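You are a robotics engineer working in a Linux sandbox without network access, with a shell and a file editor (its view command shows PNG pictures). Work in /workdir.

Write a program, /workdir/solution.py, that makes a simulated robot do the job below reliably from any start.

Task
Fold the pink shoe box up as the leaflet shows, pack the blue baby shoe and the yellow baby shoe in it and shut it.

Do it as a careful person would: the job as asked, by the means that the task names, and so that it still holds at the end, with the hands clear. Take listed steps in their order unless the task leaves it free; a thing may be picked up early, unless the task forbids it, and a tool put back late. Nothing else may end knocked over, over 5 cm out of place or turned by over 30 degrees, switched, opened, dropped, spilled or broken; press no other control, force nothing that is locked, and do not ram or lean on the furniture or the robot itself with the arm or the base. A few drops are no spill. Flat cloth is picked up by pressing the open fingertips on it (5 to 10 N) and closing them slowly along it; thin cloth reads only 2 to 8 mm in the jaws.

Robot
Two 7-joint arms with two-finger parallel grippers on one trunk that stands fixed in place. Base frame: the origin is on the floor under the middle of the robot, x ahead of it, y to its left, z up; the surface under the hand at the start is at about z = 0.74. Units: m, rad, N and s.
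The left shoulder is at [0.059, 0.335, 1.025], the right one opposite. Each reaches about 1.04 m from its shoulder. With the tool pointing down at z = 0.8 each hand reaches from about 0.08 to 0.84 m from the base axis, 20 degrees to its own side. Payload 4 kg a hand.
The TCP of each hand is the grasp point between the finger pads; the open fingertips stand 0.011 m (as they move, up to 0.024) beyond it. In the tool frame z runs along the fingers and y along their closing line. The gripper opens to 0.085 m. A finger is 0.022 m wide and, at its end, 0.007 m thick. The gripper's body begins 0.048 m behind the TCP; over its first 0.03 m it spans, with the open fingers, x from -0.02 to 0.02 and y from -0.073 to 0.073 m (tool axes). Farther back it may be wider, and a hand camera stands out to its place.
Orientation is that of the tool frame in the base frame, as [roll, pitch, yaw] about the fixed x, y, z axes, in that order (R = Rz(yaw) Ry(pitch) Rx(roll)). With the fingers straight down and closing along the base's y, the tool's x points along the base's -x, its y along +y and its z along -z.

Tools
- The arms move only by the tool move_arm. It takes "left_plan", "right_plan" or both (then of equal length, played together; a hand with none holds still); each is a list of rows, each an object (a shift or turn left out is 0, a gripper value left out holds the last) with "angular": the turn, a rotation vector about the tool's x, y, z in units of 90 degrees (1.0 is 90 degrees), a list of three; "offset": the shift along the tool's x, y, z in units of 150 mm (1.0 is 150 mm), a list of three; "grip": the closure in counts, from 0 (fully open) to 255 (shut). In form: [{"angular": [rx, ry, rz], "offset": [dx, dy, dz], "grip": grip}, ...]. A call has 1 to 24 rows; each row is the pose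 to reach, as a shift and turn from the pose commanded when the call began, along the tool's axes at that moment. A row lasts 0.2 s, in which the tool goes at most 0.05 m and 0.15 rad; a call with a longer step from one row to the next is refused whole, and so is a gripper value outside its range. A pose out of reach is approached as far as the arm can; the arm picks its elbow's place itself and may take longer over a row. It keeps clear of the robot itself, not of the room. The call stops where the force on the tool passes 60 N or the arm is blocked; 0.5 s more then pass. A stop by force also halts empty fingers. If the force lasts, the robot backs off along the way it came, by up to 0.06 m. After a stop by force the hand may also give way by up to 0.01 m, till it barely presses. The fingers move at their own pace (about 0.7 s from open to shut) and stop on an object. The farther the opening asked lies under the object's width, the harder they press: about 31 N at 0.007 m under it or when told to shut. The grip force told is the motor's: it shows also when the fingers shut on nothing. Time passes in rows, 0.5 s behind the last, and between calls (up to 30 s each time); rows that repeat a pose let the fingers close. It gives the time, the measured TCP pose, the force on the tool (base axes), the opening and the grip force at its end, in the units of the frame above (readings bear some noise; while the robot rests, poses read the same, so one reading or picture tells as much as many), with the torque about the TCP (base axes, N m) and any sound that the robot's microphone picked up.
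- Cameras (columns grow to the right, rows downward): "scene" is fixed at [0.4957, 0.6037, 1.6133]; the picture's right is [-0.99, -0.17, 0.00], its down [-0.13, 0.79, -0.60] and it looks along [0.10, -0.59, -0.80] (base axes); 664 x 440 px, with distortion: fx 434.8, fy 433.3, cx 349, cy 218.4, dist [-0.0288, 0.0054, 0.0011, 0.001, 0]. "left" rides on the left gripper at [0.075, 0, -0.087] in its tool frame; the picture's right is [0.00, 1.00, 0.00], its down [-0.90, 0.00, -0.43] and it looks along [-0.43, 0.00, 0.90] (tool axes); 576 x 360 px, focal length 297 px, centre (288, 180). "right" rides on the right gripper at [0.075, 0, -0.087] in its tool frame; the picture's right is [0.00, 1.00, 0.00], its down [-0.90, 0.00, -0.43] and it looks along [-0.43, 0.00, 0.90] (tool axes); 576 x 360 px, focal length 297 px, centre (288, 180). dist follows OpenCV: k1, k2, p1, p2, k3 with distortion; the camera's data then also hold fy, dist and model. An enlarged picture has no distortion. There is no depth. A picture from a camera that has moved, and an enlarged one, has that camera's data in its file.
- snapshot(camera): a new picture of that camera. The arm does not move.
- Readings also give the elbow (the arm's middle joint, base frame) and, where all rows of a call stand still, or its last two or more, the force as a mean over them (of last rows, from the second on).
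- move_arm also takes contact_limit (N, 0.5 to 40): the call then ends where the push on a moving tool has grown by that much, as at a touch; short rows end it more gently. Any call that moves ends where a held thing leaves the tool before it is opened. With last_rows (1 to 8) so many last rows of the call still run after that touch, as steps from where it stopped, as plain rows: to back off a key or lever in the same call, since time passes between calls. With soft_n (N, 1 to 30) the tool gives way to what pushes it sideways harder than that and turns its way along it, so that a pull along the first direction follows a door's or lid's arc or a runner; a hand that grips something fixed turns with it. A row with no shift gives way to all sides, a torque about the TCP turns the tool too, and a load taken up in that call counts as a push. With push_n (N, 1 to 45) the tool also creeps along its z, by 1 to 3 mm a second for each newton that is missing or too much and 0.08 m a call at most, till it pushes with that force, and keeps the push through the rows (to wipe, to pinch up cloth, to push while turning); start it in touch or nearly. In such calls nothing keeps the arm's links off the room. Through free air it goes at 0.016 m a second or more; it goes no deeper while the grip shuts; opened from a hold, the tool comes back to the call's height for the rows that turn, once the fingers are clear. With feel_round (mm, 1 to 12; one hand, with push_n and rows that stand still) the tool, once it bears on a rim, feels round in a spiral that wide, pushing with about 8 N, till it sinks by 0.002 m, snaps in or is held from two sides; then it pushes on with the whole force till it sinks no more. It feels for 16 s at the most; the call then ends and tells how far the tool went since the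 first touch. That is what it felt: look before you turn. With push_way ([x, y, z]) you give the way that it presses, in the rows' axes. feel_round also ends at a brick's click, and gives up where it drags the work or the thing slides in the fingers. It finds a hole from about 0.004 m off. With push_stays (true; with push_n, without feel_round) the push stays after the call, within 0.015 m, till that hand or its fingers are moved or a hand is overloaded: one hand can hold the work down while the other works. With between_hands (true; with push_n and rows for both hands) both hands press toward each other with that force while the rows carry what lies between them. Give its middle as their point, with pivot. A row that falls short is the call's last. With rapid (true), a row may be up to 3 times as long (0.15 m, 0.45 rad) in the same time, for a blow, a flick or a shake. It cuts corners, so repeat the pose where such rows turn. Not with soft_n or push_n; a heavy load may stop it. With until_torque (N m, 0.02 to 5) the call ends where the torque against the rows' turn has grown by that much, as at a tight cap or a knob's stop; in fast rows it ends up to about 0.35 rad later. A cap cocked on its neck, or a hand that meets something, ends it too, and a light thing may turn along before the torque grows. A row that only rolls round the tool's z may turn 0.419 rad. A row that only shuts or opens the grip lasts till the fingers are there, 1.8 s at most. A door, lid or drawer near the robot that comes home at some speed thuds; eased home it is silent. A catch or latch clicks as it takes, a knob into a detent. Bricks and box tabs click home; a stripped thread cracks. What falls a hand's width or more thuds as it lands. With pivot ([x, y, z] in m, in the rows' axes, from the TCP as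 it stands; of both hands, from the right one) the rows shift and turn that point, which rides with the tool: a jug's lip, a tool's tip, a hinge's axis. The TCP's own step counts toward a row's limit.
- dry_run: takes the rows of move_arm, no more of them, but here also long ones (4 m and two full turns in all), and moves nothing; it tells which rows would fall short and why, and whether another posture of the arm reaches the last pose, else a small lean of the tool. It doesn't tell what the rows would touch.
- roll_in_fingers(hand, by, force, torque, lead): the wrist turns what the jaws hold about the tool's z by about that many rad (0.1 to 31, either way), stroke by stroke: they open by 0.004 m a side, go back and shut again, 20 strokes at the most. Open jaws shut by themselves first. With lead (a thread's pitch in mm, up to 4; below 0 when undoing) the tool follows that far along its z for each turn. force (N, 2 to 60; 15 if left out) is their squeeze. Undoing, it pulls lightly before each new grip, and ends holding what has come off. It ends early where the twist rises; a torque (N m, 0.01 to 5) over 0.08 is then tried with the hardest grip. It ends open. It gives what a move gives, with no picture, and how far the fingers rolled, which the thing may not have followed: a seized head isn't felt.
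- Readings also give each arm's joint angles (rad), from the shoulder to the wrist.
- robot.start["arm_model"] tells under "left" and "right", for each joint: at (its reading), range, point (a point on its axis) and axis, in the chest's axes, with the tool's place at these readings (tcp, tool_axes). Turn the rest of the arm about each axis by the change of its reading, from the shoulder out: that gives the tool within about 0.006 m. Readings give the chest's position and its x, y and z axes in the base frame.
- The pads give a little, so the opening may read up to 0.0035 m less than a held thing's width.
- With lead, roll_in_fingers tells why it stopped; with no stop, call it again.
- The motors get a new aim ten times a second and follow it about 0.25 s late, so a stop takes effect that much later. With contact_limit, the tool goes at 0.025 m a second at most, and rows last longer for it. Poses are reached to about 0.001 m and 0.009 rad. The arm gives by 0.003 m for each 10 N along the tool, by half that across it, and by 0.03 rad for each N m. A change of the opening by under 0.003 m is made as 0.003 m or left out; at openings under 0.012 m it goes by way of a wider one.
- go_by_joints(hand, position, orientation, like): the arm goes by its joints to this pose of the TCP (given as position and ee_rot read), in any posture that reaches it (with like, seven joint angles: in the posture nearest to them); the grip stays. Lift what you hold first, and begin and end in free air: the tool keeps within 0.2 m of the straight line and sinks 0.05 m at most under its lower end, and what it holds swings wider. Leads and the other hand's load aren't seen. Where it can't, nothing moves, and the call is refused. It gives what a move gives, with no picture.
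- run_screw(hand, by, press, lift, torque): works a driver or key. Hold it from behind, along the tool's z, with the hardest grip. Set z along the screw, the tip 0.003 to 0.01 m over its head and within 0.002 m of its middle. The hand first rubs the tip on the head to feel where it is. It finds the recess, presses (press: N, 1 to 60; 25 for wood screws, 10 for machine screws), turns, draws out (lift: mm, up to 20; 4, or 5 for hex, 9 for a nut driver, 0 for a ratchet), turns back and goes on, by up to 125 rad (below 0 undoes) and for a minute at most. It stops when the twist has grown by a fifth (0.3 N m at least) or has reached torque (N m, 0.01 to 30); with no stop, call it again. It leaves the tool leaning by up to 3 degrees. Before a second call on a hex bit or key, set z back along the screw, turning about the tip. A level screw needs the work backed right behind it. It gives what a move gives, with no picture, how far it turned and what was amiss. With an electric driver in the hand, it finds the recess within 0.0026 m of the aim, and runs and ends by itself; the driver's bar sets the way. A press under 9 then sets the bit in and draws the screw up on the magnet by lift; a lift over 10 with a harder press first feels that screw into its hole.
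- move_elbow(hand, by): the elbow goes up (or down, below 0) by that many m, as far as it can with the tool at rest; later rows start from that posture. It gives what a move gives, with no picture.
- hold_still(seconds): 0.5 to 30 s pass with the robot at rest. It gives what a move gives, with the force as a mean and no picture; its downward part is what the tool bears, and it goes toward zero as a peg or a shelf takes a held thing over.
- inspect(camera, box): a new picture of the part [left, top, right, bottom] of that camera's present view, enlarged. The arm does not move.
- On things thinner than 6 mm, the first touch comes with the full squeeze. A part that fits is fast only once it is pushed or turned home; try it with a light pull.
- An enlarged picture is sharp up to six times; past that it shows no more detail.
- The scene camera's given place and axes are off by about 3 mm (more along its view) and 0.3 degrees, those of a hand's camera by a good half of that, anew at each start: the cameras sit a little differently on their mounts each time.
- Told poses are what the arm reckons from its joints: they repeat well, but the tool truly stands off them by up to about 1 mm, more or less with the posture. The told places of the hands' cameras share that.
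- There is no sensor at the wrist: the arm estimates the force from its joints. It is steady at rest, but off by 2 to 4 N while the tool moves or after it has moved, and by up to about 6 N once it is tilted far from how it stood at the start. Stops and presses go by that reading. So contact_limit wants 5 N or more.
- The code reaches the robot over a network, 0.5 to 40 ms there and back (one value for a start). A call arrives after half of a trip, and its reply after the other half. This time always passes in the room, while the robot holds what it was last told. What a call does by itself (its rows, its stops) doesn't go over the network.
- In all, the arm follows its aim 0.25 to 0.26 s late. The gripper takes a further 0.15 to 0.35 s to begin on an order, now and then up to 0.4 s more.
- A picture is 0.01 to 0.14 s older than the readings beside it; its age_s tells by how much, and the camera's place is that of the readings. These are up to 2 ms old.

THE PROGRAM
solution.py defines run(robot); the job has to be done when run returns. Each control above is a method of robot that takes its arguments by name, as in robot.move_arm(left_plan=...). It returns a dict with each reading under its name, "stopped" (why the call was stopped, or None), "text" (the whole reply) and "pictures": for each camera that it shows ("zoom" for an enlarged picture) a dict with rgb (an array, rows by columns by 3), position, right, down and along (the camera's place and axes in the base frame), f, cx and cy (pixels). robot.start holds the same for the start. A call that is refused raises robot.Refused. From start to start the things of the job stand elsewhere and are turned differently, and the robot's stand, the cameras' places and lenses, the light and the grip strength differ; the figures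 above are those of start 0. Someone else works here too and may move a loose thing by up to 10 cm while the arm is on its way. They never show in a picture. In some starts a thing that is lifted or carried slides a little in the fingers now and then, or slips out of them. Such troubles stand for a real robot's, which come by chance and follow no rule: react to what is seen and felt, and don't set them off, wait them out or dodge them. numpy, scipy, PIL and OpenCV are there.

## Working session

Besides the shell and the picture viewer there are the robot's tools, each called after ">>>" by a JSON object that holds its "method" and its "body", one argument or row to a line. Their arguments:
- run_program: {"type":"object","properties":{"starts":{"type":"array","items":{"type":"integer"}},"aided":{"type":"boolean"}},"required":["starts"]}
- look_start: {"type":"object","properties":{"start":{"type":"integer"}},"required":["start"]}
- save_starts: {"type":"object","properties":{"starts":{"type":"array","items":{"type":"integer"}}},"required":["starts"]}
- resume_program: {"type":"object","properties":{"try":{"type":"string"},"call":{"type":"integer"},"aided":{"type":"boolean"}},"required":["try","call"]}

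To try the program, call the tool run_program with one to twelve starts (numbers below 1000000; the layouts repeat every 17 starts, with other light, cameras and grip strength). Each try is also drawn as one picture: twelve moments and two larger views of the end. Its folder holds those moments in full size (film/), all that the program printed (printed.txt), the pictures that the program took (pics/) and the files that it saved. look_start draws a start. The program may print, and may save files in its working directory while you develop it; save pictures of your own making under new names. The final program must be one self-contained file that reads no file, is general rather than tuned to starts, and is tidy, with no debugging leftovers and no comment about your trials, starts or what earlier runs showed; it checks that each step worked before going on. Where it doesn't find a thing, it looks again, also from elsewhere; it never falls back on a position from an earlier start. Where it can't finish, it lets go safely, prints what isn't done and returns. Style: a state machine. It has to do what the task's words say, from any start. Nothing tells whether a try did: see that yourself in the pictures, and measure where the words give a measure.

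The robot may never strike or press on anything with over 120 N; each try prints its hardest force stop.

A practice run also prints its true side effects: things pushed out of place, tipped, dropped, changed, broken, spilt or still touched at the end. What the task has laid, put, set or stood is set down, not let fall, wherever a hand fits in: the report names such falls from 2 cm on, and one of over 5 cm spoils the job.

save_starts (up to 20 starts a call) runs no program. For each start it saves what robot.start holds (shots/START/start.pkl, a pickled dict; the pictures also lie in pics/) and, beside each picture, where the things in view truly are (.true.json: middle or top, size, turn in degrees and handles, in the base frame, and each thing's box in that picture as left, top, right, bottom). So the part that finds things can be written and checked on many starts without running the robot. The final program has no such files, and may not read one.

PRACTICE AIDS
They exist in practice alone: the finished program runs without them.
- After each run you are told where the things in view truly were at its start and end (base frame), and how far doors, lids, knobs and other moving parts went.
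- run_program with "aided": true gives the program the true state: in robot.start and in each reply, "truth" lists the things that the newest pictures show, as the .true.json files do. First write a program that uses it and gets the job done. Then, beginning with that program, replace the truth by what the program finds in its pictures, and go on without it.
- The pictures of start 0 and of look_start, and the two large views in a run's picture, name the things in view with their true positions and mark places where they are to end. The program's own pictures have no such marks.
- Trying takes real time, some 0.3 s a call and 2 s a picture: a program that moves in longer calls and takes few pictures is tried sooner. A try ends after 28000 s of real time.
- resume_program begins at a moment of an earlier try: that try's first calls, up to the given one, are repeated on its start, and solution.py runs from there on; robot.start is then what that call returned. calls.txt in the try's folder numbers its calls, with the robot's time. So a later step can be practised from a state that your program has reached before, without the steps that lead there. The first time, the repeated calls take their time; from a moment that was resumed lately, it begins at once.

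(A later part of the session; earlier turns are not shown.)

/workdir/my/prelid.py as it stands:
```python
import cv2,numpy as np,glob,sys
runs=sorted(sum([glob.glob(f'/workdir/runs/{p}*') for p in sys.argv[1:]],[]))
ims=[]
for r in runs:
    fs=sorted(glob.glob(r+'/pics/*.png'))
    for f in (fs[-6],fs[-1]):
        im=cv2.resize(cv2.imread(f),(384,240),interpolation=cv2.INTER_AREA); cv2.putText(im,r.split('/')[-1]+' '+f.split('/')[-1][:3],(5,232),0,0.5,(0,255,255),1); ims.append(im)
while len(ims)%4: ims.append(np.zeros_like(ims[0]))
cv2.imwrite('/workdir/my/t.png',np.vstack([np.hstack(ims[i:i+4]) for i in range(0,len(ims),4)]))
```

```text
start 85: the program ran to its end; ended at 445 s after 235 calls; force stops 0; side effects: none; picture: runs/070_start85/film.png
truly, at the start (base frame, m): pink shoe box middle [0.545, -0.054, 0.741], turned -51.0 degrees; blue baby shoe middle [0.525, 0.328, 0.755], turned 90.0 degrees; pink shoe box inside top [0.546, -0.053, 0.743], turned -51.0 degrees; yellow baby shoe middle [0.461, -0.307, 0.755], turned 69.0 degrees; pink shoe box right front ear middle [0.544, -0.213, 0.741], turned to -0.0 degrees (shut 90.0, open 0.0); pink shoe box front wall middle [0.466, -0.117, 0.741], turned to -0.0 degrees (shut 90.0, open 0.0); pink shoe box wall top middle [0.443, -0.136, 0.741], turned to -0.0 degrees (shut 90.0, open 0.0); pink shoe box inner wall middle [0.42, -0.154, 0.741], turned to 0.0 degrees (shut 90.0, open 0.0); pink shoe box right side middle [0.622, -0.15, 0.741], turned to 0.0 degrees (shut 90.0, open 0.0); pink shoe box left front ear middle [0.39, -0.02, 0.741], turned to -0.0 degrees (shut 90.0, open 0.0); pink shoe box right back ear middle [0.7, -0.088, 0.741], turned to 0.0 degrees (shut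 90.0, open 0.0); pink shoe box back wall middle [0.624, 0.009, 0.741], turned to -0.0 degrees (shut 90.0, open 0.0); pink shoe box left side middle [0.468, 0.042, 0.741], turned to 0.0 degrees (shut 90.0, open 0.0); pink shoe box left back ear middle [0.547, 0.104, 0.741], turned to 0.0 degrees (shut 90.0, open 0.0); pink shoe box left lid wing middle [0.631, 0.158, 0.741], turned to 0.0 degrees (shut 90.0, open 0.0); pink shoe box right lid wing middle [0.771, -0.017, 0.741], turned to 0.0 degrees (shut 90.0, open 0.0)
truly, at the end (base frame, m): pink shoe box middle [0.389, 0.001, 0.741], turned -89.0 degrees; pink shoe box inside top [0.391, 0.001, 0.743], turned -89.0 degrees; pink shoe box right lid wing middle [0.395, -0.089, 0.771], turned to 94.7 degrees (shut 90.0, open 0.0); pink shoe box left lid wing middle [0.392, 0.092, 0.771], turned to 93.4 degrees (shut 90.0, open 0.0); pink shoe box right side middle [0.39, -0.096, 0.768], turned to 89.7 degrees (shut 90.0, open 0.0); pink shoe box left side middle [0.387, 0.097, 0.768], turned to 89.7 degrees (shut 90.0, open 0.0); pink shoe box lid middle [0.396, 0.001, 0.791], turned to 94.9 degrees (shut 90.0, open 0.0); pink shoe box wall top middle [0.318, 0.0, 0.795], turned to 90.0 degrees (shut 90.0, open 0.0); pink shoe box back wall middle [0.464, 0.002, 0.768], turned to 87.8 degrees (shut 90.0, open 0.0); pink shoe box inner wall middle [0.322, 0.0, 0.768], turned to 89.3 degrees (shut 90.0, open 0.0); pink shoe box lid flap middle [0.326, 0.0, 0.766], turned to 84.8 degrees (shut 90.0, open 0.0); pink shoe box front wall middle [0.315, 0.0, 0.768], turned to 89.5 degrees (shut 90.0, open 0.0)
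truly, parts that move: pink shoe box right front ear turns from 90 (shut) to 0 (open) degrees: -0 at the start, -30.9 to 144.6 on the way, 89.6 at the end; pink shoe box front wall turns from 90 (shut) to 0 (open) degrees: -0 at the start, -0.1 to 90.5 on the way, 89.5 at the end; pink shoe box wall top turns from 90 (shut) to 0 (open) degrees: -0 at the start, -1.1 to 93.2 on the way, 90 at the end; pink shoe box inner wall turns from 90 (shut) to 0 (open) degrees: 0 at the start, -0.9 to 109.7 on the way, 89.3 at the end; pink shoe box right side turns from 90 (shut) to 0 (open) degrees: 0 at the start, 0 to 147.6 on the way, 89.7 at the end; pink shoe box left front ear turns from 90 (shut) to 0 (open) degrees: -0 at the start, -27.9 to 146.7 on the way, 89.6 at the end; pink shoe box right back ear turns from 90 (shut) to 0 (open) degrees: 0 at the start, -30.8 to 147.2 on the way, 89.5 at the end; pink shoe box back wall turns from 90 (shut) to 0 (open) degrees: -0 at the start, -0.1 to 90.5 on the way, 87.8 at the end
The box is folded, packed and shut.

start 86: the program ran to its end; ended at 434 s after 229 calls; force stops 0; side effects: none; picture: runs/070_start86/film.png
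truly, at the start (base frame, m): pink shoe box middle [0.518, 0.039, 0.741], turned -114.0 degrees; blue baby shoe middle [0.496, 0.306, 0.755], turned 29.0 degrees; pink shoe box inside top [0.52, 0.038, 0.743], turned -114.0 degrees; yellow baby shoe middle [0.509, -0.271, 0.755], turned 53.0 degrees; pink shoe box right back ear middle [0.559, -0.115, 0.741], turned to 0.0 degrees (shut 90.0, open 0.0); pink shoe box right side middle [0.467, -0.073, 0.741], turned to 0.0 degrees (shut 90.0, open 0.0); pink shoe box right lid wing middle [0.654, -0.146, 0.741], turned to 0.0 degrees (shut 90.0, open 0.0); pink shoe box left front ear middle [0.478, 0.192, 0.741], turned to -0.0 degrees (shut 90.0, open 0.0); pink shoe box left side middle [0.569, 0.151, 0.741], turned to 0.0 degrees (shut 90.0, open 0.0); pink shoe box right front ear middle [0.376, -0.032, 0.741], turned to -0.0 degrees (shut 90.0, open 0.0); pink shoe box back wall middle [0.61, -0.003, 0.741], turned to -0.0 degrees (shut 90.0, open 0.0); pink shoe box front wall middle [0.426, 0.08, 0.741], turned to -0.0 degrees (shut 90.0, open 0.0); pink shoe box wall top middle [0.399, 0.093, 0.741], turned to -0.0 degrees (shut 90.0, open 0.0); pink shoe box inner wall middle [0.373, 0.105, 0.741], turned to -0.0 degrees (shut 90.0, open 0.0); pink shoe box lid middle [0.697, -0.042, 0.741], turned to 0.0 degrees (shut 90.0, open 0.0); pink shoe box left back ear middle [0.66, 0.11, 0.741], turned to 0.0 degrees (shut 90.0, open 0.0)
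truly, at the end (base frame, m): pink shoe box middle [0.393, 0.003, 0.741], turned -89.0 degrees; pink shoe box inside top [0.394, 0.003, 0.743], turned -89.0 degrees; pink shoe box right lid wing middle [0.398, -0.088, 0.771], turned to 94.2 degrees (shut 90.0, open 0.0); pink shoe box left lid wing middle [0.396, 0.094, 0.771], turned to 93.3 degrees (shut 90.0, open 0.0); pink shoe box right side middle [0.394, -0.094, 0.768], turned to 89.7 degrees (shut 90.0, open 0.0); pink shoe box left side middle [0.392, 0.099, 0.768], turned to 89.7 degrees (shut 90.0, open 0.0); pink shoe box lid middle [0.4, 0.003, 0.791], turned to 94.9 degrees (shut 90.0, open 0.0); pink shoe box right back ear middle [0.464, -0.064, 0.768], turned to 89.5 degrees (shut 90.0, open 0.0); pink shoe box wall top middle [0.322, 0.002, 0.794], turned to 91.8 degrees (shut 90.0, open 0.0); pink shoe box back wall middle [0.468, 0.004, 0.768], turned to 87.8 degrees (shut 90.0, open 0.0); pink shoe box inner wall middle [0.325, 0.002, 0.768], turned to 87.5 degrees (shut 90.0, open 0.0); pink shoe box lid flap middle [0.33, 0.002, 0.766], turned to 84.8 degrees (shut 90.0, open 0.0); pink shoe box front wall middle [0.318, 0.002, 0.768], turned to 89.5 degrees (shut 90.0, open 0.0)
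truly, parts that move: pink shoe box right back ear turns from 90 (shut) to 0 (open) degrees: 0 at the start, -31.2 to 147 on the way, 89.5 at the end; pink shoe box right side turns from 90 (shut) to 0 (open) degrees: 0 at the start, 0 to 147.7 on the way, 89.7 at the end; pink shoe box right lid wing turns from 90 (shut) to 0 (open) degrees: 0 at the start, 0 to 161.8 on the way, 94.2 at the end; pink shoe box left front ear turns from 90 (shut) to 0 (open) degrees: -0 at the start, -30.1 to 145.4 on the way, 89.6 at the end; pink shoe box left side turns from 90 (shut) to 0 (open) degrees: 0 at the start, 0 to 147.5 on the way, 89.7 at the end; pink shoe box right front ear turns from 90 (shut) to 0 (open) degrees: -0 at the start, -31.3 to 144.3 on the way, 89.6 at the end; pink shoe box back wall turns from 90 (shut) to 0 (open) degrees: -0 at the start, -0.2 to 90.5 on the way, 87.8 at the end; pink shoe box front wall turns from 90 (shut) to 0 (open) degrees: -0 at the start, -0.1 to 90.5 on the way, 89.5 at the end
The box is folded, packed and shut.

start 87: the program ran to its end; ended at 415 s after 227 calls; force stops 0; side effects: none; picture: runs/070_start87/film.png
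truly, at the start (base frame, m): pink shoe box middle [0.393, -0.05, 0.741], turned -82.0 degrees; blue baby shoe middle [0.386, 0.227, 0.755], turned 92.0 degrees; pink shoe box inside top [0.395, -0.049, 0.743], turned -82.0 degrees; yellow baby shoe middle [0.396, -0.303, 0.755], turned 90.0 degrees; pink shoe box left lid wing middle [0.574, 0.09, 0.741], turned to 0.0 degrees (shut 90.0, open 0.0); pink shoe box left back ear middle [0.474, 0.087, 0.741], turned to 0.0 degrees (shut 90.0, open 0.0); pink shoe box lid middle [0.587, -0.021, 0.741], turned to 0.0 degrees (shut 90.0, open 0.0); pink shoe box back wall middle [0.493, -0.035, 0.741], turned to -0.0 degrees (shut 90.0, open 0.0); pink shoe box left side middle [0.375, 0.072, 0.741], turned to 0.0 degrees (shut 90.0, open 0.0); pink shoe box lid flap middle [0.677, -0.008, 0.741], turned to 0.0 degrees (shut 90.0, open 0.0); pink shoe box right back ear middle [0.51, -0.157, 0.741], turned to 0.0 degrees (shut 90.0, open 0.0); pink shoe box right side middle [0.411, -0.171, 0.741], turned to 0.0 degrees (shut 90.0, open 0.0); pink shoe box right lid wing middle [0.607, -0.132, 0.741], turned to 0.0 degrees (shut 90.0, open 0.0); pink shoe box right front ear middle [0.312, -0.186, 0.741], turned to -0.0 degrees (shut 90.0, open 0.0); pink shoe box left front ear middle [0.276, 0.058, 0.741], turned to -0.0 degrees (shut 90.0, open 0.0); leaflet middle [0.85, -0.052, 0.873], turned -94.0 degrees
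truly, at the end (base frame, m): pink shoe box middle [0.388, -0.033, 0.741], turned -91.0 degrees; pink shoe box inside top [0.39, -0.033, 0.743], turned -91.0 degrees; pink shoe box left lid wing middle [0.394, 0.057, 0.771], turned to 94.4 degrees (shut 90.0, open 0.0); pink shoe box right lid wing middle [0.391, -0.124, 0.771], turned to 93.4 degrees (shut 90.0, open 0.0); pink shoe box left side middle [0.39, 0.064, 0.768], turned to 89.7 degrees (shut 90.0, open 0.0); pink shoe box right side middle [0.387, -0.13, 0.768], turned to 89.7 degrees (shut 90.0, open 0.0); pink shoe box lid middle [0.395, -0.033, 0.791], turned to 94.9 degrees (shut 90.0, open 0.0); pink shoe box wall top middle [0.317, -0.032, 0.794], turned to 91.7 degrees (shut 90.0, open 0.0); pink shoe box back wall middle [0.463, -0.034, 0.768], turned to 87.8 degrees (shut 90.0, open 0.0); pink shoe box inner wall middle [0.321, -0.032, 0.768], turned to 87.5 degrees (shut 90.0, open 0.0); pink shoe box lid flap middle [0.325, -0.032, 0.766], turned to 84.8 degrees (shut 90.0, open 0.0); pink shoe box front wall middle [0.314, -0.032, 0.768], turned to 89.5 degrees (shut 90.0, open 0.0)
truly, parts that move: pink shoe box left lid wing turns from 90 (shut) to 0 (open) degrees: 0 at the start, 0 to 161.9 on the way, 94.4 at the end; pink shoe box left back ear turns from 90 (shut) to 0 (open) degrees: 0 at the start, -30.4 to 145.9 on the way, 89.5 at the end; pink shoe box lid turns from 90 (shut) to 0 (open) degrees: 0 at the start, -0.1 to 95 on the way, 94.9 at the end; pink shoe box back wall turns from 90 (shut) to 0 (open) degrees: -0 at the start, -0.2 to 90.5 on the way, 87.8 at the end; pink shoe box left side turns from 90 (shut) to 0 (open) degrees: 0 at the start, 0 to 147.5 on the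 way, 89.7 at the end; pink shoe box lid flap turns from 90 (shut) to 0 (open) degrees: 0 at the start, 0 to 112.5 on the way, 84.8 at the end; pink shoe box right back ear turns from 90 (shut) to 0 (open) degrees: 0 at the start, -27.9 to 147.2 on the way, 89.5 at the end; pink shoe box right side turns from 90 (shut) to 0 (open) degrees: 0 at the start, 0 to 146.7 on the way, 89.7 at the end
The box is folded, packed and shut.

start 88: the program ran to its end; ended at 435 s after 230 calls; force stops 0; side effects: none; picture: runs/070_start88/film.png
truly, at the start (base frame, m): pink shoe box middle [0.53, -0.022, 0.741], turned -125.0 degrees; blue baby shoe middle [0.479, 0.315, 0.755], turned -103.0 degrees; pink shoe box inside top [0.531, -0.023, 0.743], turned -125.0 degrees; yellow baby shoe middle [0.479, -0.325, 0.755], turned 159.0 degrees; pink shoe box left front ear middle [0.519, 0.136, 0.741], turned to -0.0 degrees (shut 90.0, open 0.0); pink shoe box left side middle [0.601, 0.078, 0.741], turned to 0.0 degrees (shut 90.0, open 0.0); pink shoe box right back ear middle [0.54, -0.18, 0.741], turned to 0.0 degrees (shut 90.0, open 0.0); pink shoe box right lid wing middle [0.627, -0.229, 0.741], turned to 0.0 degrees (shut 90.0, open 0.0); pink shoe box front wall middle [0.447, 0.036, 0.741], turned to -0.0 degrees (shut 90.0, open 0.0); pink shoe box wall top middle [0.423, 0.053, 0.741], turned to -0.0 degrees (shut 90.0, open 0.0); pink shoe box inner wall middle [0.399, 0.07, 0.741], turned to -0.0 degrees (shut 90.0, open 0.0); pink shoe box right side middle [0.458, -0.123, 0.741], turned to 0.0 degrees (shut 90.0, open 0.0); pink shoe box left back ear middle [0.682, 0.02, 0.741], turned to 0.0 degrees (shut 90.0, open 0.0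); pink shoe box back wall middle [0.612, -0.081, 0.741], turned to -0.0 degrees (shut 90.0, open 0.0); pink shoe box lid middle [0.69, -0.136, 0.741], turned to 0.0 degrees (shut 90.0, open 0.0); pink shoe box right front ear middle [0.377, -0.065, 0.741], turned to -0.0 degrees (shut 90.0, open 0.0)
truly, at the end (base frame, m): pink shoe box middle [0.39, 0.003, 0.741], turned -90.0 degrees; pink shoe box inside top [0.392, 0.003, 0.743], turned -90.0 degrees; pink shoe box right lid wing middle [0.395, -0.088, 0.771], turned to 93.8 degrees (shut 90.0, open 0.0); pink shoe box left lid wing middle [0.395, 0.094, 0.771], turned to 93.3 degrees (shut 90.0, open 0.0); pink shoe box right side middle [0.391, -0.094, 0.768], turned to 89.7 degrees (shut 90.0, open 0.0); pink shoe box left side middle [0.39, 0.099, 0.768], turned to 89.7 degrees (shut 90.0, open 0.0); pink shoe box lid middle [0.397, 0.003, 0.791], turned to 94.9 degrees (shut 90.0, open 0.0); pink shoe box wall top middle [0.319, 0.003, 0.794], turned to 91.2 degrees (shut 90.0, open 0.0); pink shoe box back wall middle [0.465, 0.003, 0.768], turned to 87.8 degrees (shut 90.0, open 0.0); pink shoe box inner wall middle [0.323, 0.003, 0.768], turned to 88.0 degrees (shut 90.0, open 0.0); pink shoe box lid flap middle [0.327, 0.003, 0.766], turned to 84.8 degrees (shut 90.0, open 0.0); pink shoe box front wall middle [0.316, 0.003, 0.768], turned to 89.5 degrees (shut 90.0, open 0.0)
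truly, parts that move: pink shoe box left front ear turns from 90 (shut) to 0 (open) degrees: -0 at the start, -28.1 to 146.2 on the way, 89.6 at the end; pink shoe box left side turns from 90 (shut) to 0 (open) degrees: 0 at the start, 0 to 147 on the way, 89.7 at the end; pink shoe box right back ear turns from 90 (shut) to 0 (open) degrees: 0 at the start, -31.4 to 146.7 on the way, 89.5 at the end; pink shoe box right lid wing turns from 90 (shut) to 0 (open) degrees: 0 at the start, 0 to 161.1 on the way, 93.8 at the end; pink shoe box front wall turns from 90 (shut) to 0 (open) degrees: -0 at the start, -0.1 to 90.5 on the way, 89.5 at the end; pink shoe box wall top turns from 90 (shut) to 0 (open) degrees: -0 at the start, -1.4 to 93.2 on the way, 91.2 at the end; pink shoe box inner wall turns from 90 (shut) to 0 (open) degrees: -0 at the start, -0.9 to 109 on the way, 88 at the end; pink shoe box right side turns from 90 (shut) to 0 (open) degrees: 0 at the start, 0 to 147.7 on the way, 89.7 at the end
The box is folded, packed and shut.

start 89: the program ran to its end; ended at 463 s after 256 calls; force stops 0; side effects: none; picture: runs/070_start89/film.png
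truly, at the start (base frame, m): pink shoe box middle [0.392, 0.0, 0.741], turned -102.0 degrees; blue baby shoe middle [0.35, 0.251, 0.755], turned -110.0 degrees; pink shoe box inside top [0.394, -0.001, 0.743], turned -102.0 degrees; yellow baby shoe middle [0.431, -0.234, 0.755], turned 122.0 degrees; pink shoe box right lid wing middle [0.564, -0.152, 0.741], turned to 0.0 degrees (shut 90.0, open 0.0); pink shoe box right back ear middle [0.464, -0.142, 0.741], turned to 0.0 degrees (shut 90.0, open 0.0); pink shoe box left side middle [0.418, 0.12, 0.741], turned to 0.0 degrees (shut 90.0, open 0.0); pink shoe box left back ear middle [0.516, 0.099, 0.741], turned to 0.0 degrees (shut 90.0, open 0.0); pink shoe box right side middle [0.366, -0.121, 0.741], turned to 0.0 degrees (shut 90.0, open 0.0); pink shoe box lid middle [0.584, -0.042, 0.741], turned to 0.0 degrees (shut 90.0, open 0.0); pink shoe box back wall middle [0.491, -0.021, 0.741], turned to -0.0 degrees (shut 90.0, open 0.0); pink shoe box left front ear middle [0.32, 0.141, 0.741], turned to -0.0 degrees (shut 90.0, open 0.0); pink shoe box lid flap middle [0.673, -0.061, 0.741], turned to 0.0 degrees (shut 90.0, open 0.0); pink shoe box left lid wing middle [0.611, 0.067, 0.741], turned to 0.0 degrees (shut 90.0, open 0.0); pink shoe box right front ear middle [0.269, -0.099, 0.741], turned to -0.0 degrees (shut 90.0, open 0.0); pink shoe box front wall middle [0.294, 0.021, 0.741], turned to -0.0 degrees (shut 90.0, open 0.0)
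truly, at the end (base frame, m): pink shoe box middle [0.392, 0.01, 0.741], turned -89.0 degrees; pink shoe box inside top [0.393, 0.01, 0.743], turned -89.0 degrees; pink shoe box right lid wing middle [0.398, -0.081, 0.771], turned to 94.4 degrees (shut 90.0, open 0.0); pink shoe box left lid wing middle [0.395, 0.101, 0.771], turned to 93.5 degrees (shut 90.0, open 0.0); pink shoe box right side middle [0.393, -0.087, 0.768], turned to 89.8 degrees (shut 90.0, open 0.0); pink shoe box left side middle [0.39, 0.106, 0.768], turned to 89.8 degrees (shut 90.0, open 0.0); pink shoe box lid middle [0.399, 0.01, 0.791], turned to 94.9 degrees (shut 90.0, open 0.0); pink shoe box wall top middle [0.321, 0.009, 0.795], turned to 89.9 degrees (shut 90.0, open 0.0); pink shoe box back wall middle [0.467, 0.011, 0.768], turned to 87.8 degrees (shut 90.0, open 0.0); pink shoe box inner wall middle [0.324, 0.009, 0.768], turned to 89.4 degrees (shut 90.0, open 0.0); pink shoe box lid flap middle [0.329, 0.009, 0.766], turned to 84.8 degrees (shut 90.0, open 0.0); pink shoe box front wall middle [0.317, 0.009, 0.768], turned to 89.5 degrees (shut 90.0, open 0.0)
truly, parts that move: pink shoe box right lid wing turns from 90 (shut) to 0 (open) degrees: 0 at the start, 0 to 162 on the way, 94.4 at the end; pink shoe box right back ear turns from 90 (shut) to 0 (open) degrees: 0 at the start, -28.2 to 146.9 on the way, 89.5 at the end; pink shoe box left side turns from 90 (shut) to 0 (open) degrees: 0 at the start, 0 to 147.7 on the way, 89.8 at the end; pink shoe box left back ear turns from 90 (shut) to 0 (open) degrees: 0 at the start, -31.4 to 147.4 on the way, 89.5 at the end; pink shoe box right side turns from 90 (shut) to 0 (open) degrees: 0 at the start, 0 to 147 on the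 way, 89.8 at the end; pink shoe box lid turns from 90 (shut) to 0 (open) degrees: 0 at the start, -0.4 to 95 on the way, 94.9 at the end; pink shoe box back wall turns from 90 (shut) to 0 (open) degrees: -0 at the start, -0.2 to 90.5 on the way, 87.8 at the end; pink shoe box left front ear turns from 90 (shut) to 0 (open) degrees: -0 at the start, -31.5 to 145.2 on the way, 89.6 at the end
The box is folded, packed and shut.

start 90: the program ran to its end; ended at 463 s after 242 calls; force stops 0; side effects: none; picture: runs/070_start90/film.png
truly, at the start (base frame, m): pink shoe box middle [0.457, 0.133, 0.741], turned -97.0 degrees; blue baby shoe middle [0.501, 0.353, 0.755], turned -149.0 degrees; pink shoe box inside top [0.459, 0.133, 0.743], turned -97.0 degrees; yellow baby shoe middle [0.498, -0.263, 0.755], turned -58.0 degrees; pink shoe box left side middle [0.473, 0.255, 0.741], turned to -0.0 degrees (shut 90.0, open 0.0); pink shoe box left back ear middle [0.572, 0.242, 0.741], turned to 0.0 degrees (shut 90.0, open 0.0); pink shoe box left front ear middle [0.373, 0.268, 0.741], turned to -0.0 degrees (shut 90.0, open 0.0); pink shoe box left lid wing middle [0.669, 0.219, 0.741], turned to 0.0 degrees (shut 90.0, open 0.0); duster middle [0.614, 0.555, 0.759], its own corners [[0.683, 0.6, 0.741], [0.662, 0.526, 0.758], [0.524, 0.504, 0.741], [0.527, 0.586, 0.751]], 24% lying open; pink shoe box right front ear middle [0.342, 0.024, 0.741], turned to -0.0 degrees (shut 90.0, open 0.0); pink shoe box right side middle [0.441, 0.011, 0.741], turned to -0.0 degrees (shut 90.0, open 0.0); pink shoe box back wall middle [0.557, 0.12, 0.741], turned to -0.0 degrees (shut 90.0, open 0.0); pink shoe box front wall middle [0.357,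 0.146, 0.741], turned to -0.0 degrees (shut 90.0, open 0.0); pink shoe box right back ear middle [0.54, -0.002, 0.741], turned to 0.0 degrees (shut 90.0, open 0.0); pink shoe box lid middle [0.652, 0.108, 0.741], turned to 0.0 degrees (shut 90.0, open 0.0); pink shoe box wall top middle [0.327, 0.15, 0.741], turned to -0.0 degrees (shut 90.0, open 0.0)
truly, at the end (base frame, m): pink shoe box middle [0.39, 0.002, 0.741], turned -89.0 degrees; pink shoe box inside top [0.392, 0.002, 0.743], turned -89.0 degrees; pink shoe box right lid wing middle [0.396, -0.089, 0.771], turned to 94.7 degrees (shut 90.0, open 0.0); pink shoe box left lid wing middle [0.394, 0.093, 0.771], turned to 93.4 degrees (shut 90.0, open 0.0); pink shoe box right side middle [0.392, -0.095, 0.768], turned to 89.7 degrees (shut 90.0, open 0.0); pink shoe box left side middle [0.389, 0.098, 0.768], turned to 89.7 degrees (shut 90.0, open 0.0); pink shoe box lid middle [0.397, 0.002, 0.791], turned to 94.9 degrees (shut 90.0, open 0.0); pink shoe box wall top middle [0.319, 0.001, 0.794], turned to 92.5 degrees (shut 90.0, open 0.0); pink shoe box back wall middle [0.465, 0.003, 0.768], turned to 87.8 degrees (shut 90.0, open 0.0); pink shoe box inner wall middle [0.323, 0.001, 0.768], turned to 86.7 degrees (shut 90.0, open 0.0); pink shoe box lid flap middle [0.328, 0.001, 0.766], turned to 84.8 degrees (shut 90.0, open 0.0); pink shoe box front wall middle [0.316, 0.001, 0.768], turned to 89.5 degrees (shut 90.0, open 0.0)
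truly, parts that move: pink shoe box left side turns from 90 (shut) to 0 (open) degrees: -0 at the start, -0 to 147.6 on the way, 89.7 at the end; pink shoe box left back ear turns from 90 (shut) to 0 (open) degrees: 0 at the start, -30.6 to 146.3 on the way, 89.5 at the end; pink shoe box left front ear turns from 90 (shut) to 0 (open) degrees: -0 at the start, -30.7 to 145.7 on the way, 89.6 at the end; pink shoe box left lid wing turns from 90 (shut) to 0 (open) degrees: 0 at the start, 0 to 162.2 on the way, 93.4 at the end; pink shoe box right front ear turns from 90 (shut) to 0 (open) degrees: -0 at the start, -29.2 to 147.1 on the way, 89.6 at the end; pink shoe box right side turns from 90 (shut) to 0 (open) degrees: -0 at the start, -0 to 147.2 on the way, 89.7 at the end; pink shoe box back wall turns from 90 (shut) to 0 (open) degrees: -0 at the start, -0.2 to 90.5 on the way, 87.8 at the end; pink shoe box front wall turns from 90 (shut) to 0 (open) degrees: -0 at the start, -0.1 to 90.7 on the way, 89.5 at the end
The box is folded, packed and shut.

start 91: the program ran to its end; ended at 452 s after 232 calls; force stops 0; side effects: none; picture: runs/070_start91/film.png
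truly, at the start (base frame, m): pink shoe box middle [0.378, -0.061, 0.741], turned -107.0 degrees; blue baby shoe middle [0.371, 0.266, 0.755], turned -139.0 degrees; pink shoe box inside top [0.38, -0.062, 0.743], turned -107.0 degrees; yellow baby shoe middle [0.407, -0.352, 0.755], turned -42.0 degrees; pink shoe box right lid wing middle [0.537, -0.226, 0.741], turned to 0.0 degrees (shut 90.0, open 0.0); pink shoe box left back ear middle [0.509, 0.028, 0.741], turned to 0.0 degrees (shut 90.0, open 0.0); pink shoe box left side middle [0.413, 0.057, 0.741], turned to 0.0 degrees (shut 90.0, open 0.0); pink shoe box left lid wing middle [0.601, -0.011, 0.741], turned to 0.0 degrees (shut 90.0, open 0.0); pink shoe box right back ear middle [0.439, -0.208, 0.741], turned to 0.0 degrees (shut 90.0, open 0.0); pink shoe box left front ear middle [0.317, 0.085, 0.741], turned to -0.0 degrees (shut 90.0, open 0.0); pink shoe box lid flap middle [0.653, -0.143, 0.741], turned to 0.0 degrees (shut 90.0, open 0.0); pink shoe box lid middle [0.566, -0.117, 0.741], turned to -0.0 degrees (shut 90.0, open 0.0); pink shoe box back wall middle [0.475, -0.09, 0.741], turned to -0.0 degrees (shut 90.0, open 0.0); pink shoe box right side middle [0.343, -0.179, 0.741], turned to 0.0 degrees (shut 90.0, open 0.0); pink shoe box front wall middle [0.282, -0.033, 0.741], turned to -0.0 degrees (shut 90.0, open 0.0); duster middle [0.514, 0.505, 0.759], its own corners [[0.583, 0.55, 0.741], [0.562, 0.476, 0.758], [0.424, 0.454, 0.741], [0.427, 0.537, 0.751]], 24% lying open
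truly, at the end (base frame, m): pink shoe box middle [0.393, 0.0, 0.741], turned -89.0 degrees; pink shoe box inside top [0.395, 0.0, 0.743], turned -89.0 degrees; pink shoe box right lid wing middle [0.4, -0.09, 0.771], turned to 95.0 degrees (shut 90.0, open 0.0); pink shoe box left lid wing middle [0.396, 0.091, 0.771], turned to 93.2 degrees (shut 90.0, open 0.0); pink shoe box right side middle [0.395, -0.096, 0.768], turned to 89.8 degrees (shut 90.0, open 0.0); pink shoe box left side middle [0.391, 0.097, 0.768], turned to 89.8 degrees (shut 90.0, open 0.0); pink shoe box lid middle [0.4, 0.0, 0.791], turned to 94.9 degrees (shut 90.0, open 0.0); pink shoe box wall top middle [0.322, -0.001, 0.795], turned to 89.8 degrees (shut 90.0, open 0.0); pink shoe box back wall middle [0.468, 0.002, 0.768], turned to 87.8 degrees (shut 90.0, open 0.0); pink shoe box inner wall middle [0.326, -0.001, 0.768], turned to 89.4 degrees (shut 90.0, open 0.0); pink shoe box lid flap middle [0.33, -0.001, 0.766], turned to 84.8 degrees (shut 90.0, open 0.0); pink shoe box front wall middle [0.319, -0.002, 0.768], turned to 89.5 degrees (shut 90.0, open 0.0)
truly, parts that move: pink shoe box right lid wing turns from 90 (shut) to 0 (open) degrees: 0 at the start, 0 to 162.9 on the way, 95 at the end; pink shoe box left back ear turns from 90 (shut) to 0 (open) degrees: 0 at the start, -27.9 to 147.6 on the way, 89.5 at the end; pink shoe box left side turns from 90 (shut) to 0 (open) degrees: 0 at the start, 0 to 146.9 on the way, 89.8 at the end; pink shoe box left lid wing turns from 90 (shut) to 0 (open) degrees: 0 at the start, 0 to 161.8 on the way, 93.2 at the end; pink shoe box right back ear turns from 90 (shut) to 0 (open) degrees: 0 at the start, -34.4 to 146.7 on the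 way, 89.5 at the end; pink shoe box left front ear turns from 90 (shut) to 0 (open) degrees: -0 at the start, -27.9 to 147.3 on the way, 89.6 at the end; pink shoe box lid flap turns from 90 (shut) to 0 (open) degrees: 0 at the start, 0 to 117.4 on the way, 84.8 at the end; pink shoe box lid turns from 90 (shut) to 0 (open) degrees: -0 at the start, -0.2 to 95 on the way, 94.9 at the end
The box is folded, packed and shut.

start 92: the program ran to its end; ended at 461 s after 249 calls; force stops 0; side effects: none; picture: runs/070_start92/film.png
truly, at the start (base frame, m): pink shoe box middle [0.392, 0.076, 0.741], turned -107.0 degrees; blue baby shoe middle [0.411, 0.32, 0.755], turned -156.0 degrees; pink shoe box inside top [0.394, 0.076, 0.743], turned -107.0 degrees; yellow baby shoe middle [0.484, -0.183, 0.755], turned -146.0 degrees; pink shoe box right lid wing middle [0.551, -0.088, 0.741], turned to 0.0 degrees (shut 90.0, open 0.0); pink shoe box right back ear middle [0.452, -0.07, 0.741], turned to 0.0 degrees (shut 90.0, open 0.0); pink shoe box lid middle [0.58, 0.02, 0.741], turned to 0.0 degrees (shut 90.0, open 0.0); pink shoe box back wall middle [0.488, 0.047, 0.741], turned to -0.0 degrees (shut 90.0, open 0.0); pink shoe box right side middle [0.357, -0.042, 0.741], turned to 0.0 degrees (shut 90.0, open 0.0); pink shoe box lid flap middle [0.667, -0.006, 0.741], turned to 0.0 degrees (shut 90.0, open 0.0); pink shoe box left side middle [0.427, 0.194, 0.741], turned to 0.0 degrees (shut 90.0, open 0.0); pink shoe box left back ear middle [0.523, 0.165, 0.741], turned to 0.0 degrees (shut 90.0, open 0.0); duster middle [0.564, 0.605, 0.759], its own corners [[0.633, 0.65, 0.741], [0.612, 0.576, 0.758], [0.474, 0.554, 0.741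], [0.477, 0.636, 0.751]], 24% lying open; pink shoe box left front ear middle [0.331, 0.223, 0.741], turned to -0.0 degrees (shut 90.0, open 0.0); pink shoe box left lid wing middle [0.615, 0.126, 0.741], turned to 0.0 degrees (shut 90.0, open 0.0); pink shoe box right front ear middle [0.261, -0.013, 0.741], turned to -0.0 degrees (shut 90.0, open 0.0)
truly, at the end (base frame, m): pink shoe box middle [0.393, 0.032, 0.741], turned -89.0 degrees; pink shoe box inside top [0.395, 0.032, 0.743], turned -89.0 degrees; pink shoe box right lid wing middle [0.4, -0.058, 0.771], turned to 94.5 degrees (shut 90.0, open 0.0); pink shoe box right side middle [0.395, -0.064, 0.768], turned to 89.7 degrees (shut 90.0, open 0.0); pink shoe box left lid wing middle [0.396, 0.123, 0.771], turned to 93.6 degrees (shut 90.0, open 0.0); pink shoe box left side middle [0.391, 0.129, 0.768], turned to 89.7 degrees (shut 90.0, open 0.0); pink shoe box lid middle [0.4, 0.033, 0.791], turned to 94.9 degrees (shut 90.0, open 0.0); pink shoe box wall top middle [0.322, 0.031, 0.795], turned to 90.4 degrees (shut 90.0, open 0.0); pink shoe box back wall middle [0.468, 0.034, 0.768], turned to 87.8 degrees (shut 90.0, open 0.0); pink shoe box inner wall middle [0.326, 0.031, 0.768], turned to 88.8 degrees (shut 90.0, open 0.0); pink shoe box lid flap middle [0.33, 0.031, 0.766], turned to 84.8 degrees (shut 90.0, open 0.0); pink shoe box front wall middle [0.319, 0.031, 0.768], turned to 89.5 degrees (shut 90.0, open 0.0)
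truly, parts that move: pink shoe box right lid wing turns from 90 (shut) to 0 (open) degrees: 0 at the start, 0 to 161.9 on the way, 94.5 at the end; pink shoe box right back ear turns from 90 (shut) to 0 (open) degrees: 0 at the start, -27.9 to 145.8 on the way, 89.5 at the end; pink shoe box lid turns from 90 (shut) to 0 (open) degrees: 0 at the start, -0.2 to 95 on the way, 94.9 at the end; pink shoe box back wall turns from 90 (shut) to 0 (open) degrees: -0 at the start, -0.2 to 90.5 on the way, 87.8 at the end; pink shoe box right side turns from 90 (shut) to 0 (open) degrees: 0 at the start, 0 to 146.9 on the way, 89.7 at the end; pink shoe box lid flap turns from 90 (shut) to 0 (open) degrees: 0 at the start, 0 to 118.5 on the way, 84.8 at the end; pink shoe box left side turns from 90 (shut) to 0 (open) degrees: 0 at the start, 0 to 147 on the way, 89.7 at the end; pink shoe box left back ear turns from 90 (shut) to 0 (open) degrees: 0 at the start, -28.2 to 148.1 on the way, 89.5 at the end
The box is folded, packed and shut.

start 93: the program ran to its end; ended at 429 s after 228 calls; force stops 0; side effects: none; picture: runs/070_start93/film.png
truly, at the start (base frame, m): pink shoe box middle [0.397, -0.03, 0.741], turned -109.0 degrees; blue baby shoe middle [0.396, 0.256, 0.755], turned 73.0 degrees; pink shoe box inside top [0.399, -0.031, 0.743], turned -109.0 degrees; yellow baby shoe middle [0.401, -0.305, 0.755], turned 74.0 degrees; pink shoe box left side middle [0.438, 0.086, 0.741], turned to 0.0 degrees (shut 90.0, open 0.0); pink shoe box left back ear middle [0.532, 0.052, 0.741], turned to 0.0 degrees (shut 90.0, open 0.0); pink shoe box left front ear middle [0.344, 0.119, 0.741], turned to -0.0 degrees (shut 90.0, open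 0.0); pink shoe box right back ear middle [0.45, -0.18, 0.741], turned to 0.0 degrees (shut 90.0, open 0.0); pink shoe box right side middle [0.356, -0.147, 0.741], turned to 0.0 degrees (shut 90.0, open 0.0); pink shoe box back wall middle [0.492, -0.064, 0.741], turned to -0.0 degrees (shut 90.0, open 0.0); pink shoe box right lid wing middle [0.548, -0.203, 0.741], turned to 0.0 degrees (shut 90.0, open 0.0); pink shoe box left lid wing middle [0.623, 0.009, 0.741], turned to 0.0 degrees (shut 90.0, open 0.0); pink shoe box lid middle [0.582, -0.096, 0.741], turned to 0.0 degrees (shut 90.0, open 0.0); pink shoe box right front ear middle [0.262, -0.113, 0.741], turned to -0.0 degrees (shut 90.0, open 0.0); duster middle [0.514, 0.505, 0.759], its own corners [[0.583, 0.55, 0.741], [0.562, 0.476, 0.758], [0.424, 0.454, 0.741], [0.427, 0.537, 0.751]], 24% lying open; pink shoe box front wall middle [0.302, 0.003, 0.741], turned to -0.0 degrees (shut 90.0, open 0.0)
truly, at the end (base frame, m): pink shoe box middle [0.389, -0.017, 0.741], turned -92.0 degrees; pink shoe box inside top [0.391, -0.017, 0.743], turned -92.0 degrees; pink shoe box left lid wing middle [0.397, 0.073, 0.771], turned to 94.7 degrees (shut 90.0, open 0.0); pink shoe box left side middle [0.392, 0.079, 0.768], turned to 89.7 degrees (shut 90.0, open 0.0); pink shoe box right lid wing middle [0.392, -0.108, 0.771], turned to 93.6 degrees (shut 90.0, open 0.0); pink shoe box right side middle [0.387, -0.114, 0.768], turned to 89.7 degrees (shut 90.0, open 0.0); pink shoe box lid middle [0.396, -0.017, 0.791], turned to 94.9 degrees (shut 90.0, open 0.0); pink shoe box wall top middle [0.318, -0.015, 0.795], turned to 89.5 degrees (shut 90.0, open 0.0); pink shoe box back wall middle [0.464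, -0.019, 0.768], turned to 87.8 degrees (shut 90.0, open 0.0); pink shoe box inner wall middle [0.322, -0.015, 0.768], turned to 89.7 degrees (shut 90.0, open 0.0); pink shoe box lid flap middle [0.327, -0.015, 0.766], turned to 84.8 degrees (shut 90.0, open 0.0); pink shoe box front wall middle [0.315, -0.015, 0.768], turned to 89.5 degrees (shut 90.0, open 0.0)
truly, parts that move: pink shoe box left side turns from 90 (shut) to 0 (open) degrees: 0 at the start, 0 to 147.7 on the way, 89.7 at the end; pink shoe box left back ear turns from 90 (shut) to 0 (open) degrees: 0 at the start, -31.2 to 148.6 on the way, 89.5 at the end; pink shoe box left front ear turns from 90 (shut) to 0 (open) degrees: -0 at the start, -31.3 to 145.1 on the way, 89.6 at the end; pink shoe box right back ear turns from 90 (shut) to 0 (open) degrees: 0 at the start, -29 to 147.8 on the way, 89.5 at the end; pink shoe box right side turns from 90 (shut) to 0 (open) degrees: 0 at the start, 0 to 147.2 on the way, 89.7 at the end; pink shoe box back wall turns from 90 (shut) to 0 (open) degrees: -0 at the start, -0.2 to 90.5 on the way, 87.8 at the end; pink shoe box right lid wing turns from 90 (shut) to 0 (open) degrees: 0 at the start, 0 to 161.8 on the way, 93.6 at the end; pink shoe box left lid wing turns from 90 (shut) to 0 (open) degrees: 0 at the start, 0 to 162.2 on the way, 94.7 at the end
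The box is folded, packed and shut.
```

```bash
cd /workdir; cp solution.py solution_070.py; python3 my/prelid.py 070
```

```text
(no output)
```

View /workdir/my/t.png

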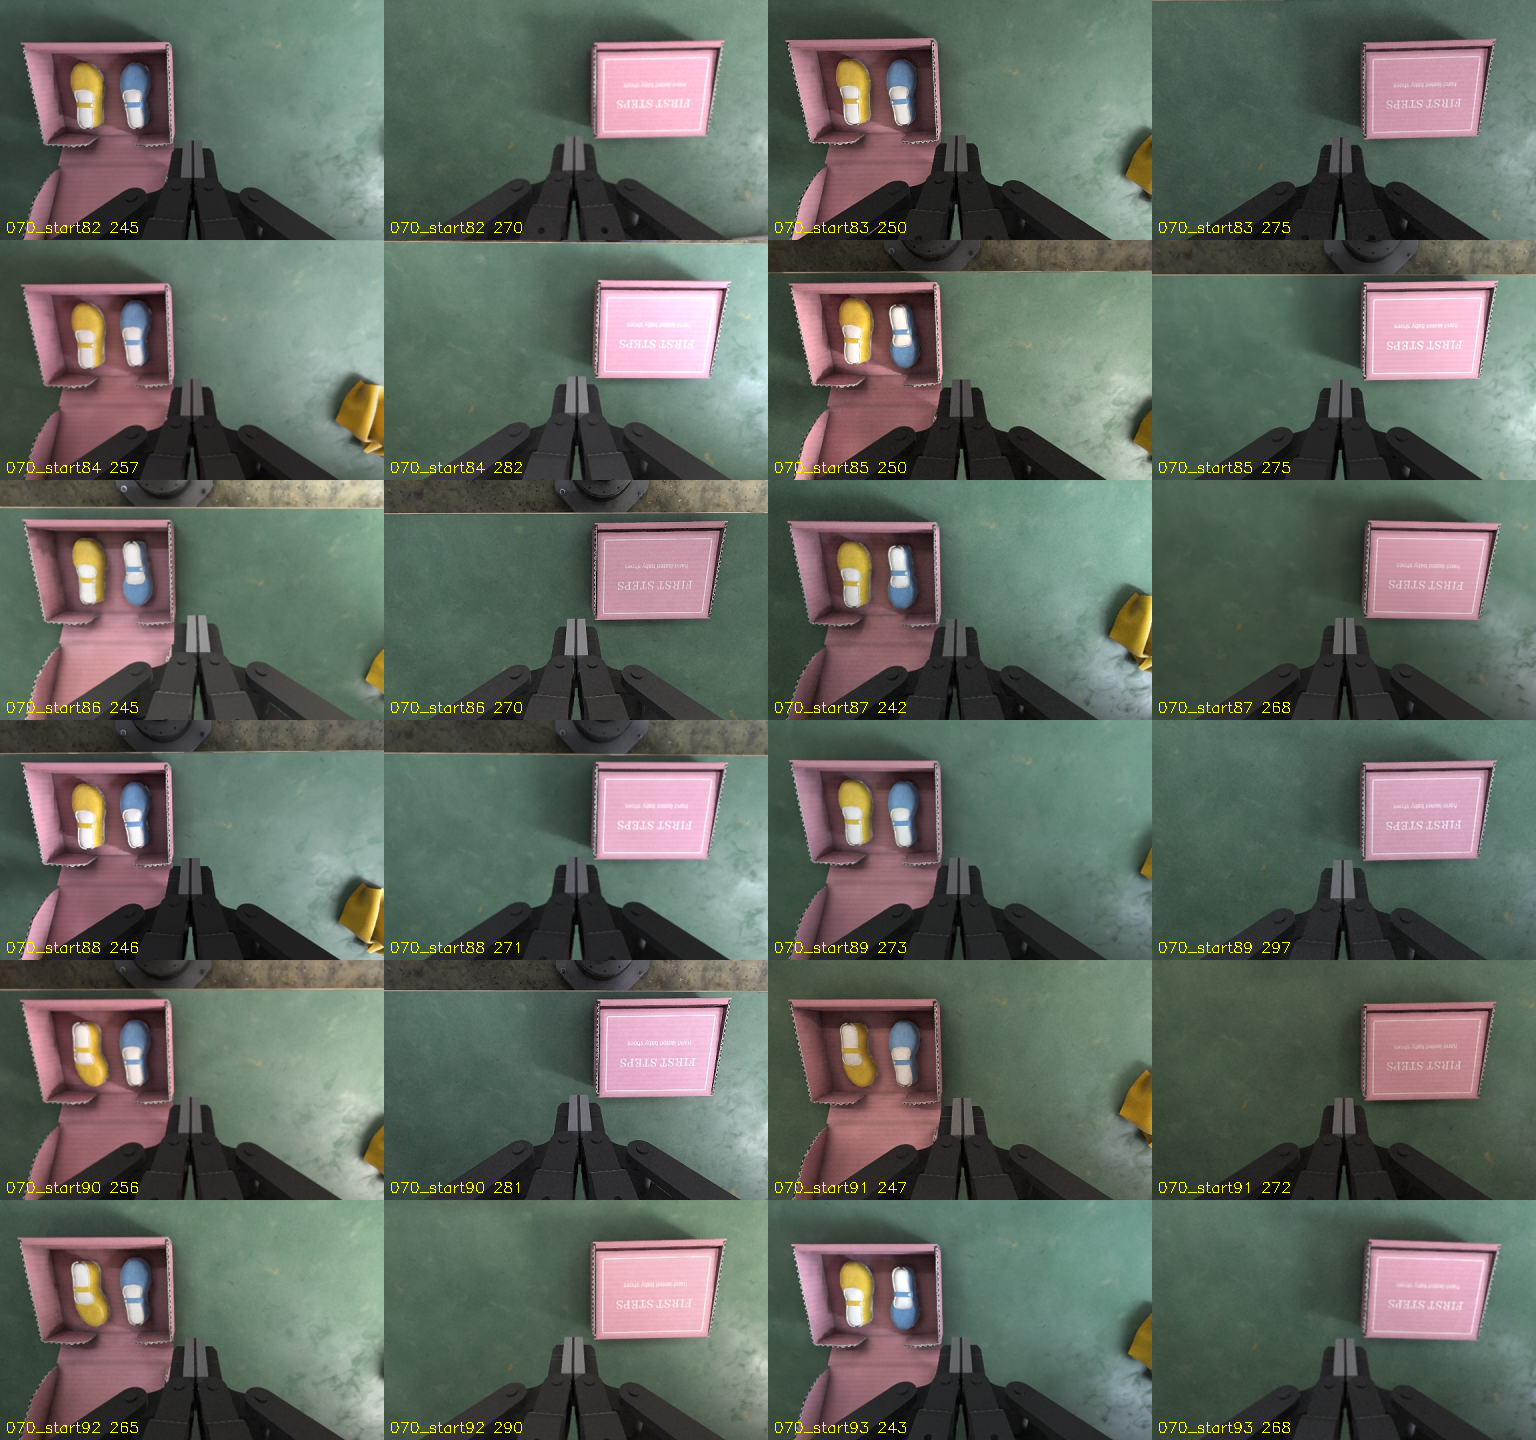

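```bash
cd /workdir; ls *.png my/*.png 2>/dev/null | head -30; ls runs | head -8; ls runs/001_start0/pics | head -30
```

```text
my/blank.png
my/hand.png
my/leaf.png
my/scenes0.png
my/scenes1.png
my/scenes2.png
my/t.png
my/u.png
002_start6
003_start15
004_start15
005_start15
006_start15
007_start15
008_start15
009_start15ls: cannot access 'runs/001_start0/pics': No such file or directory
```

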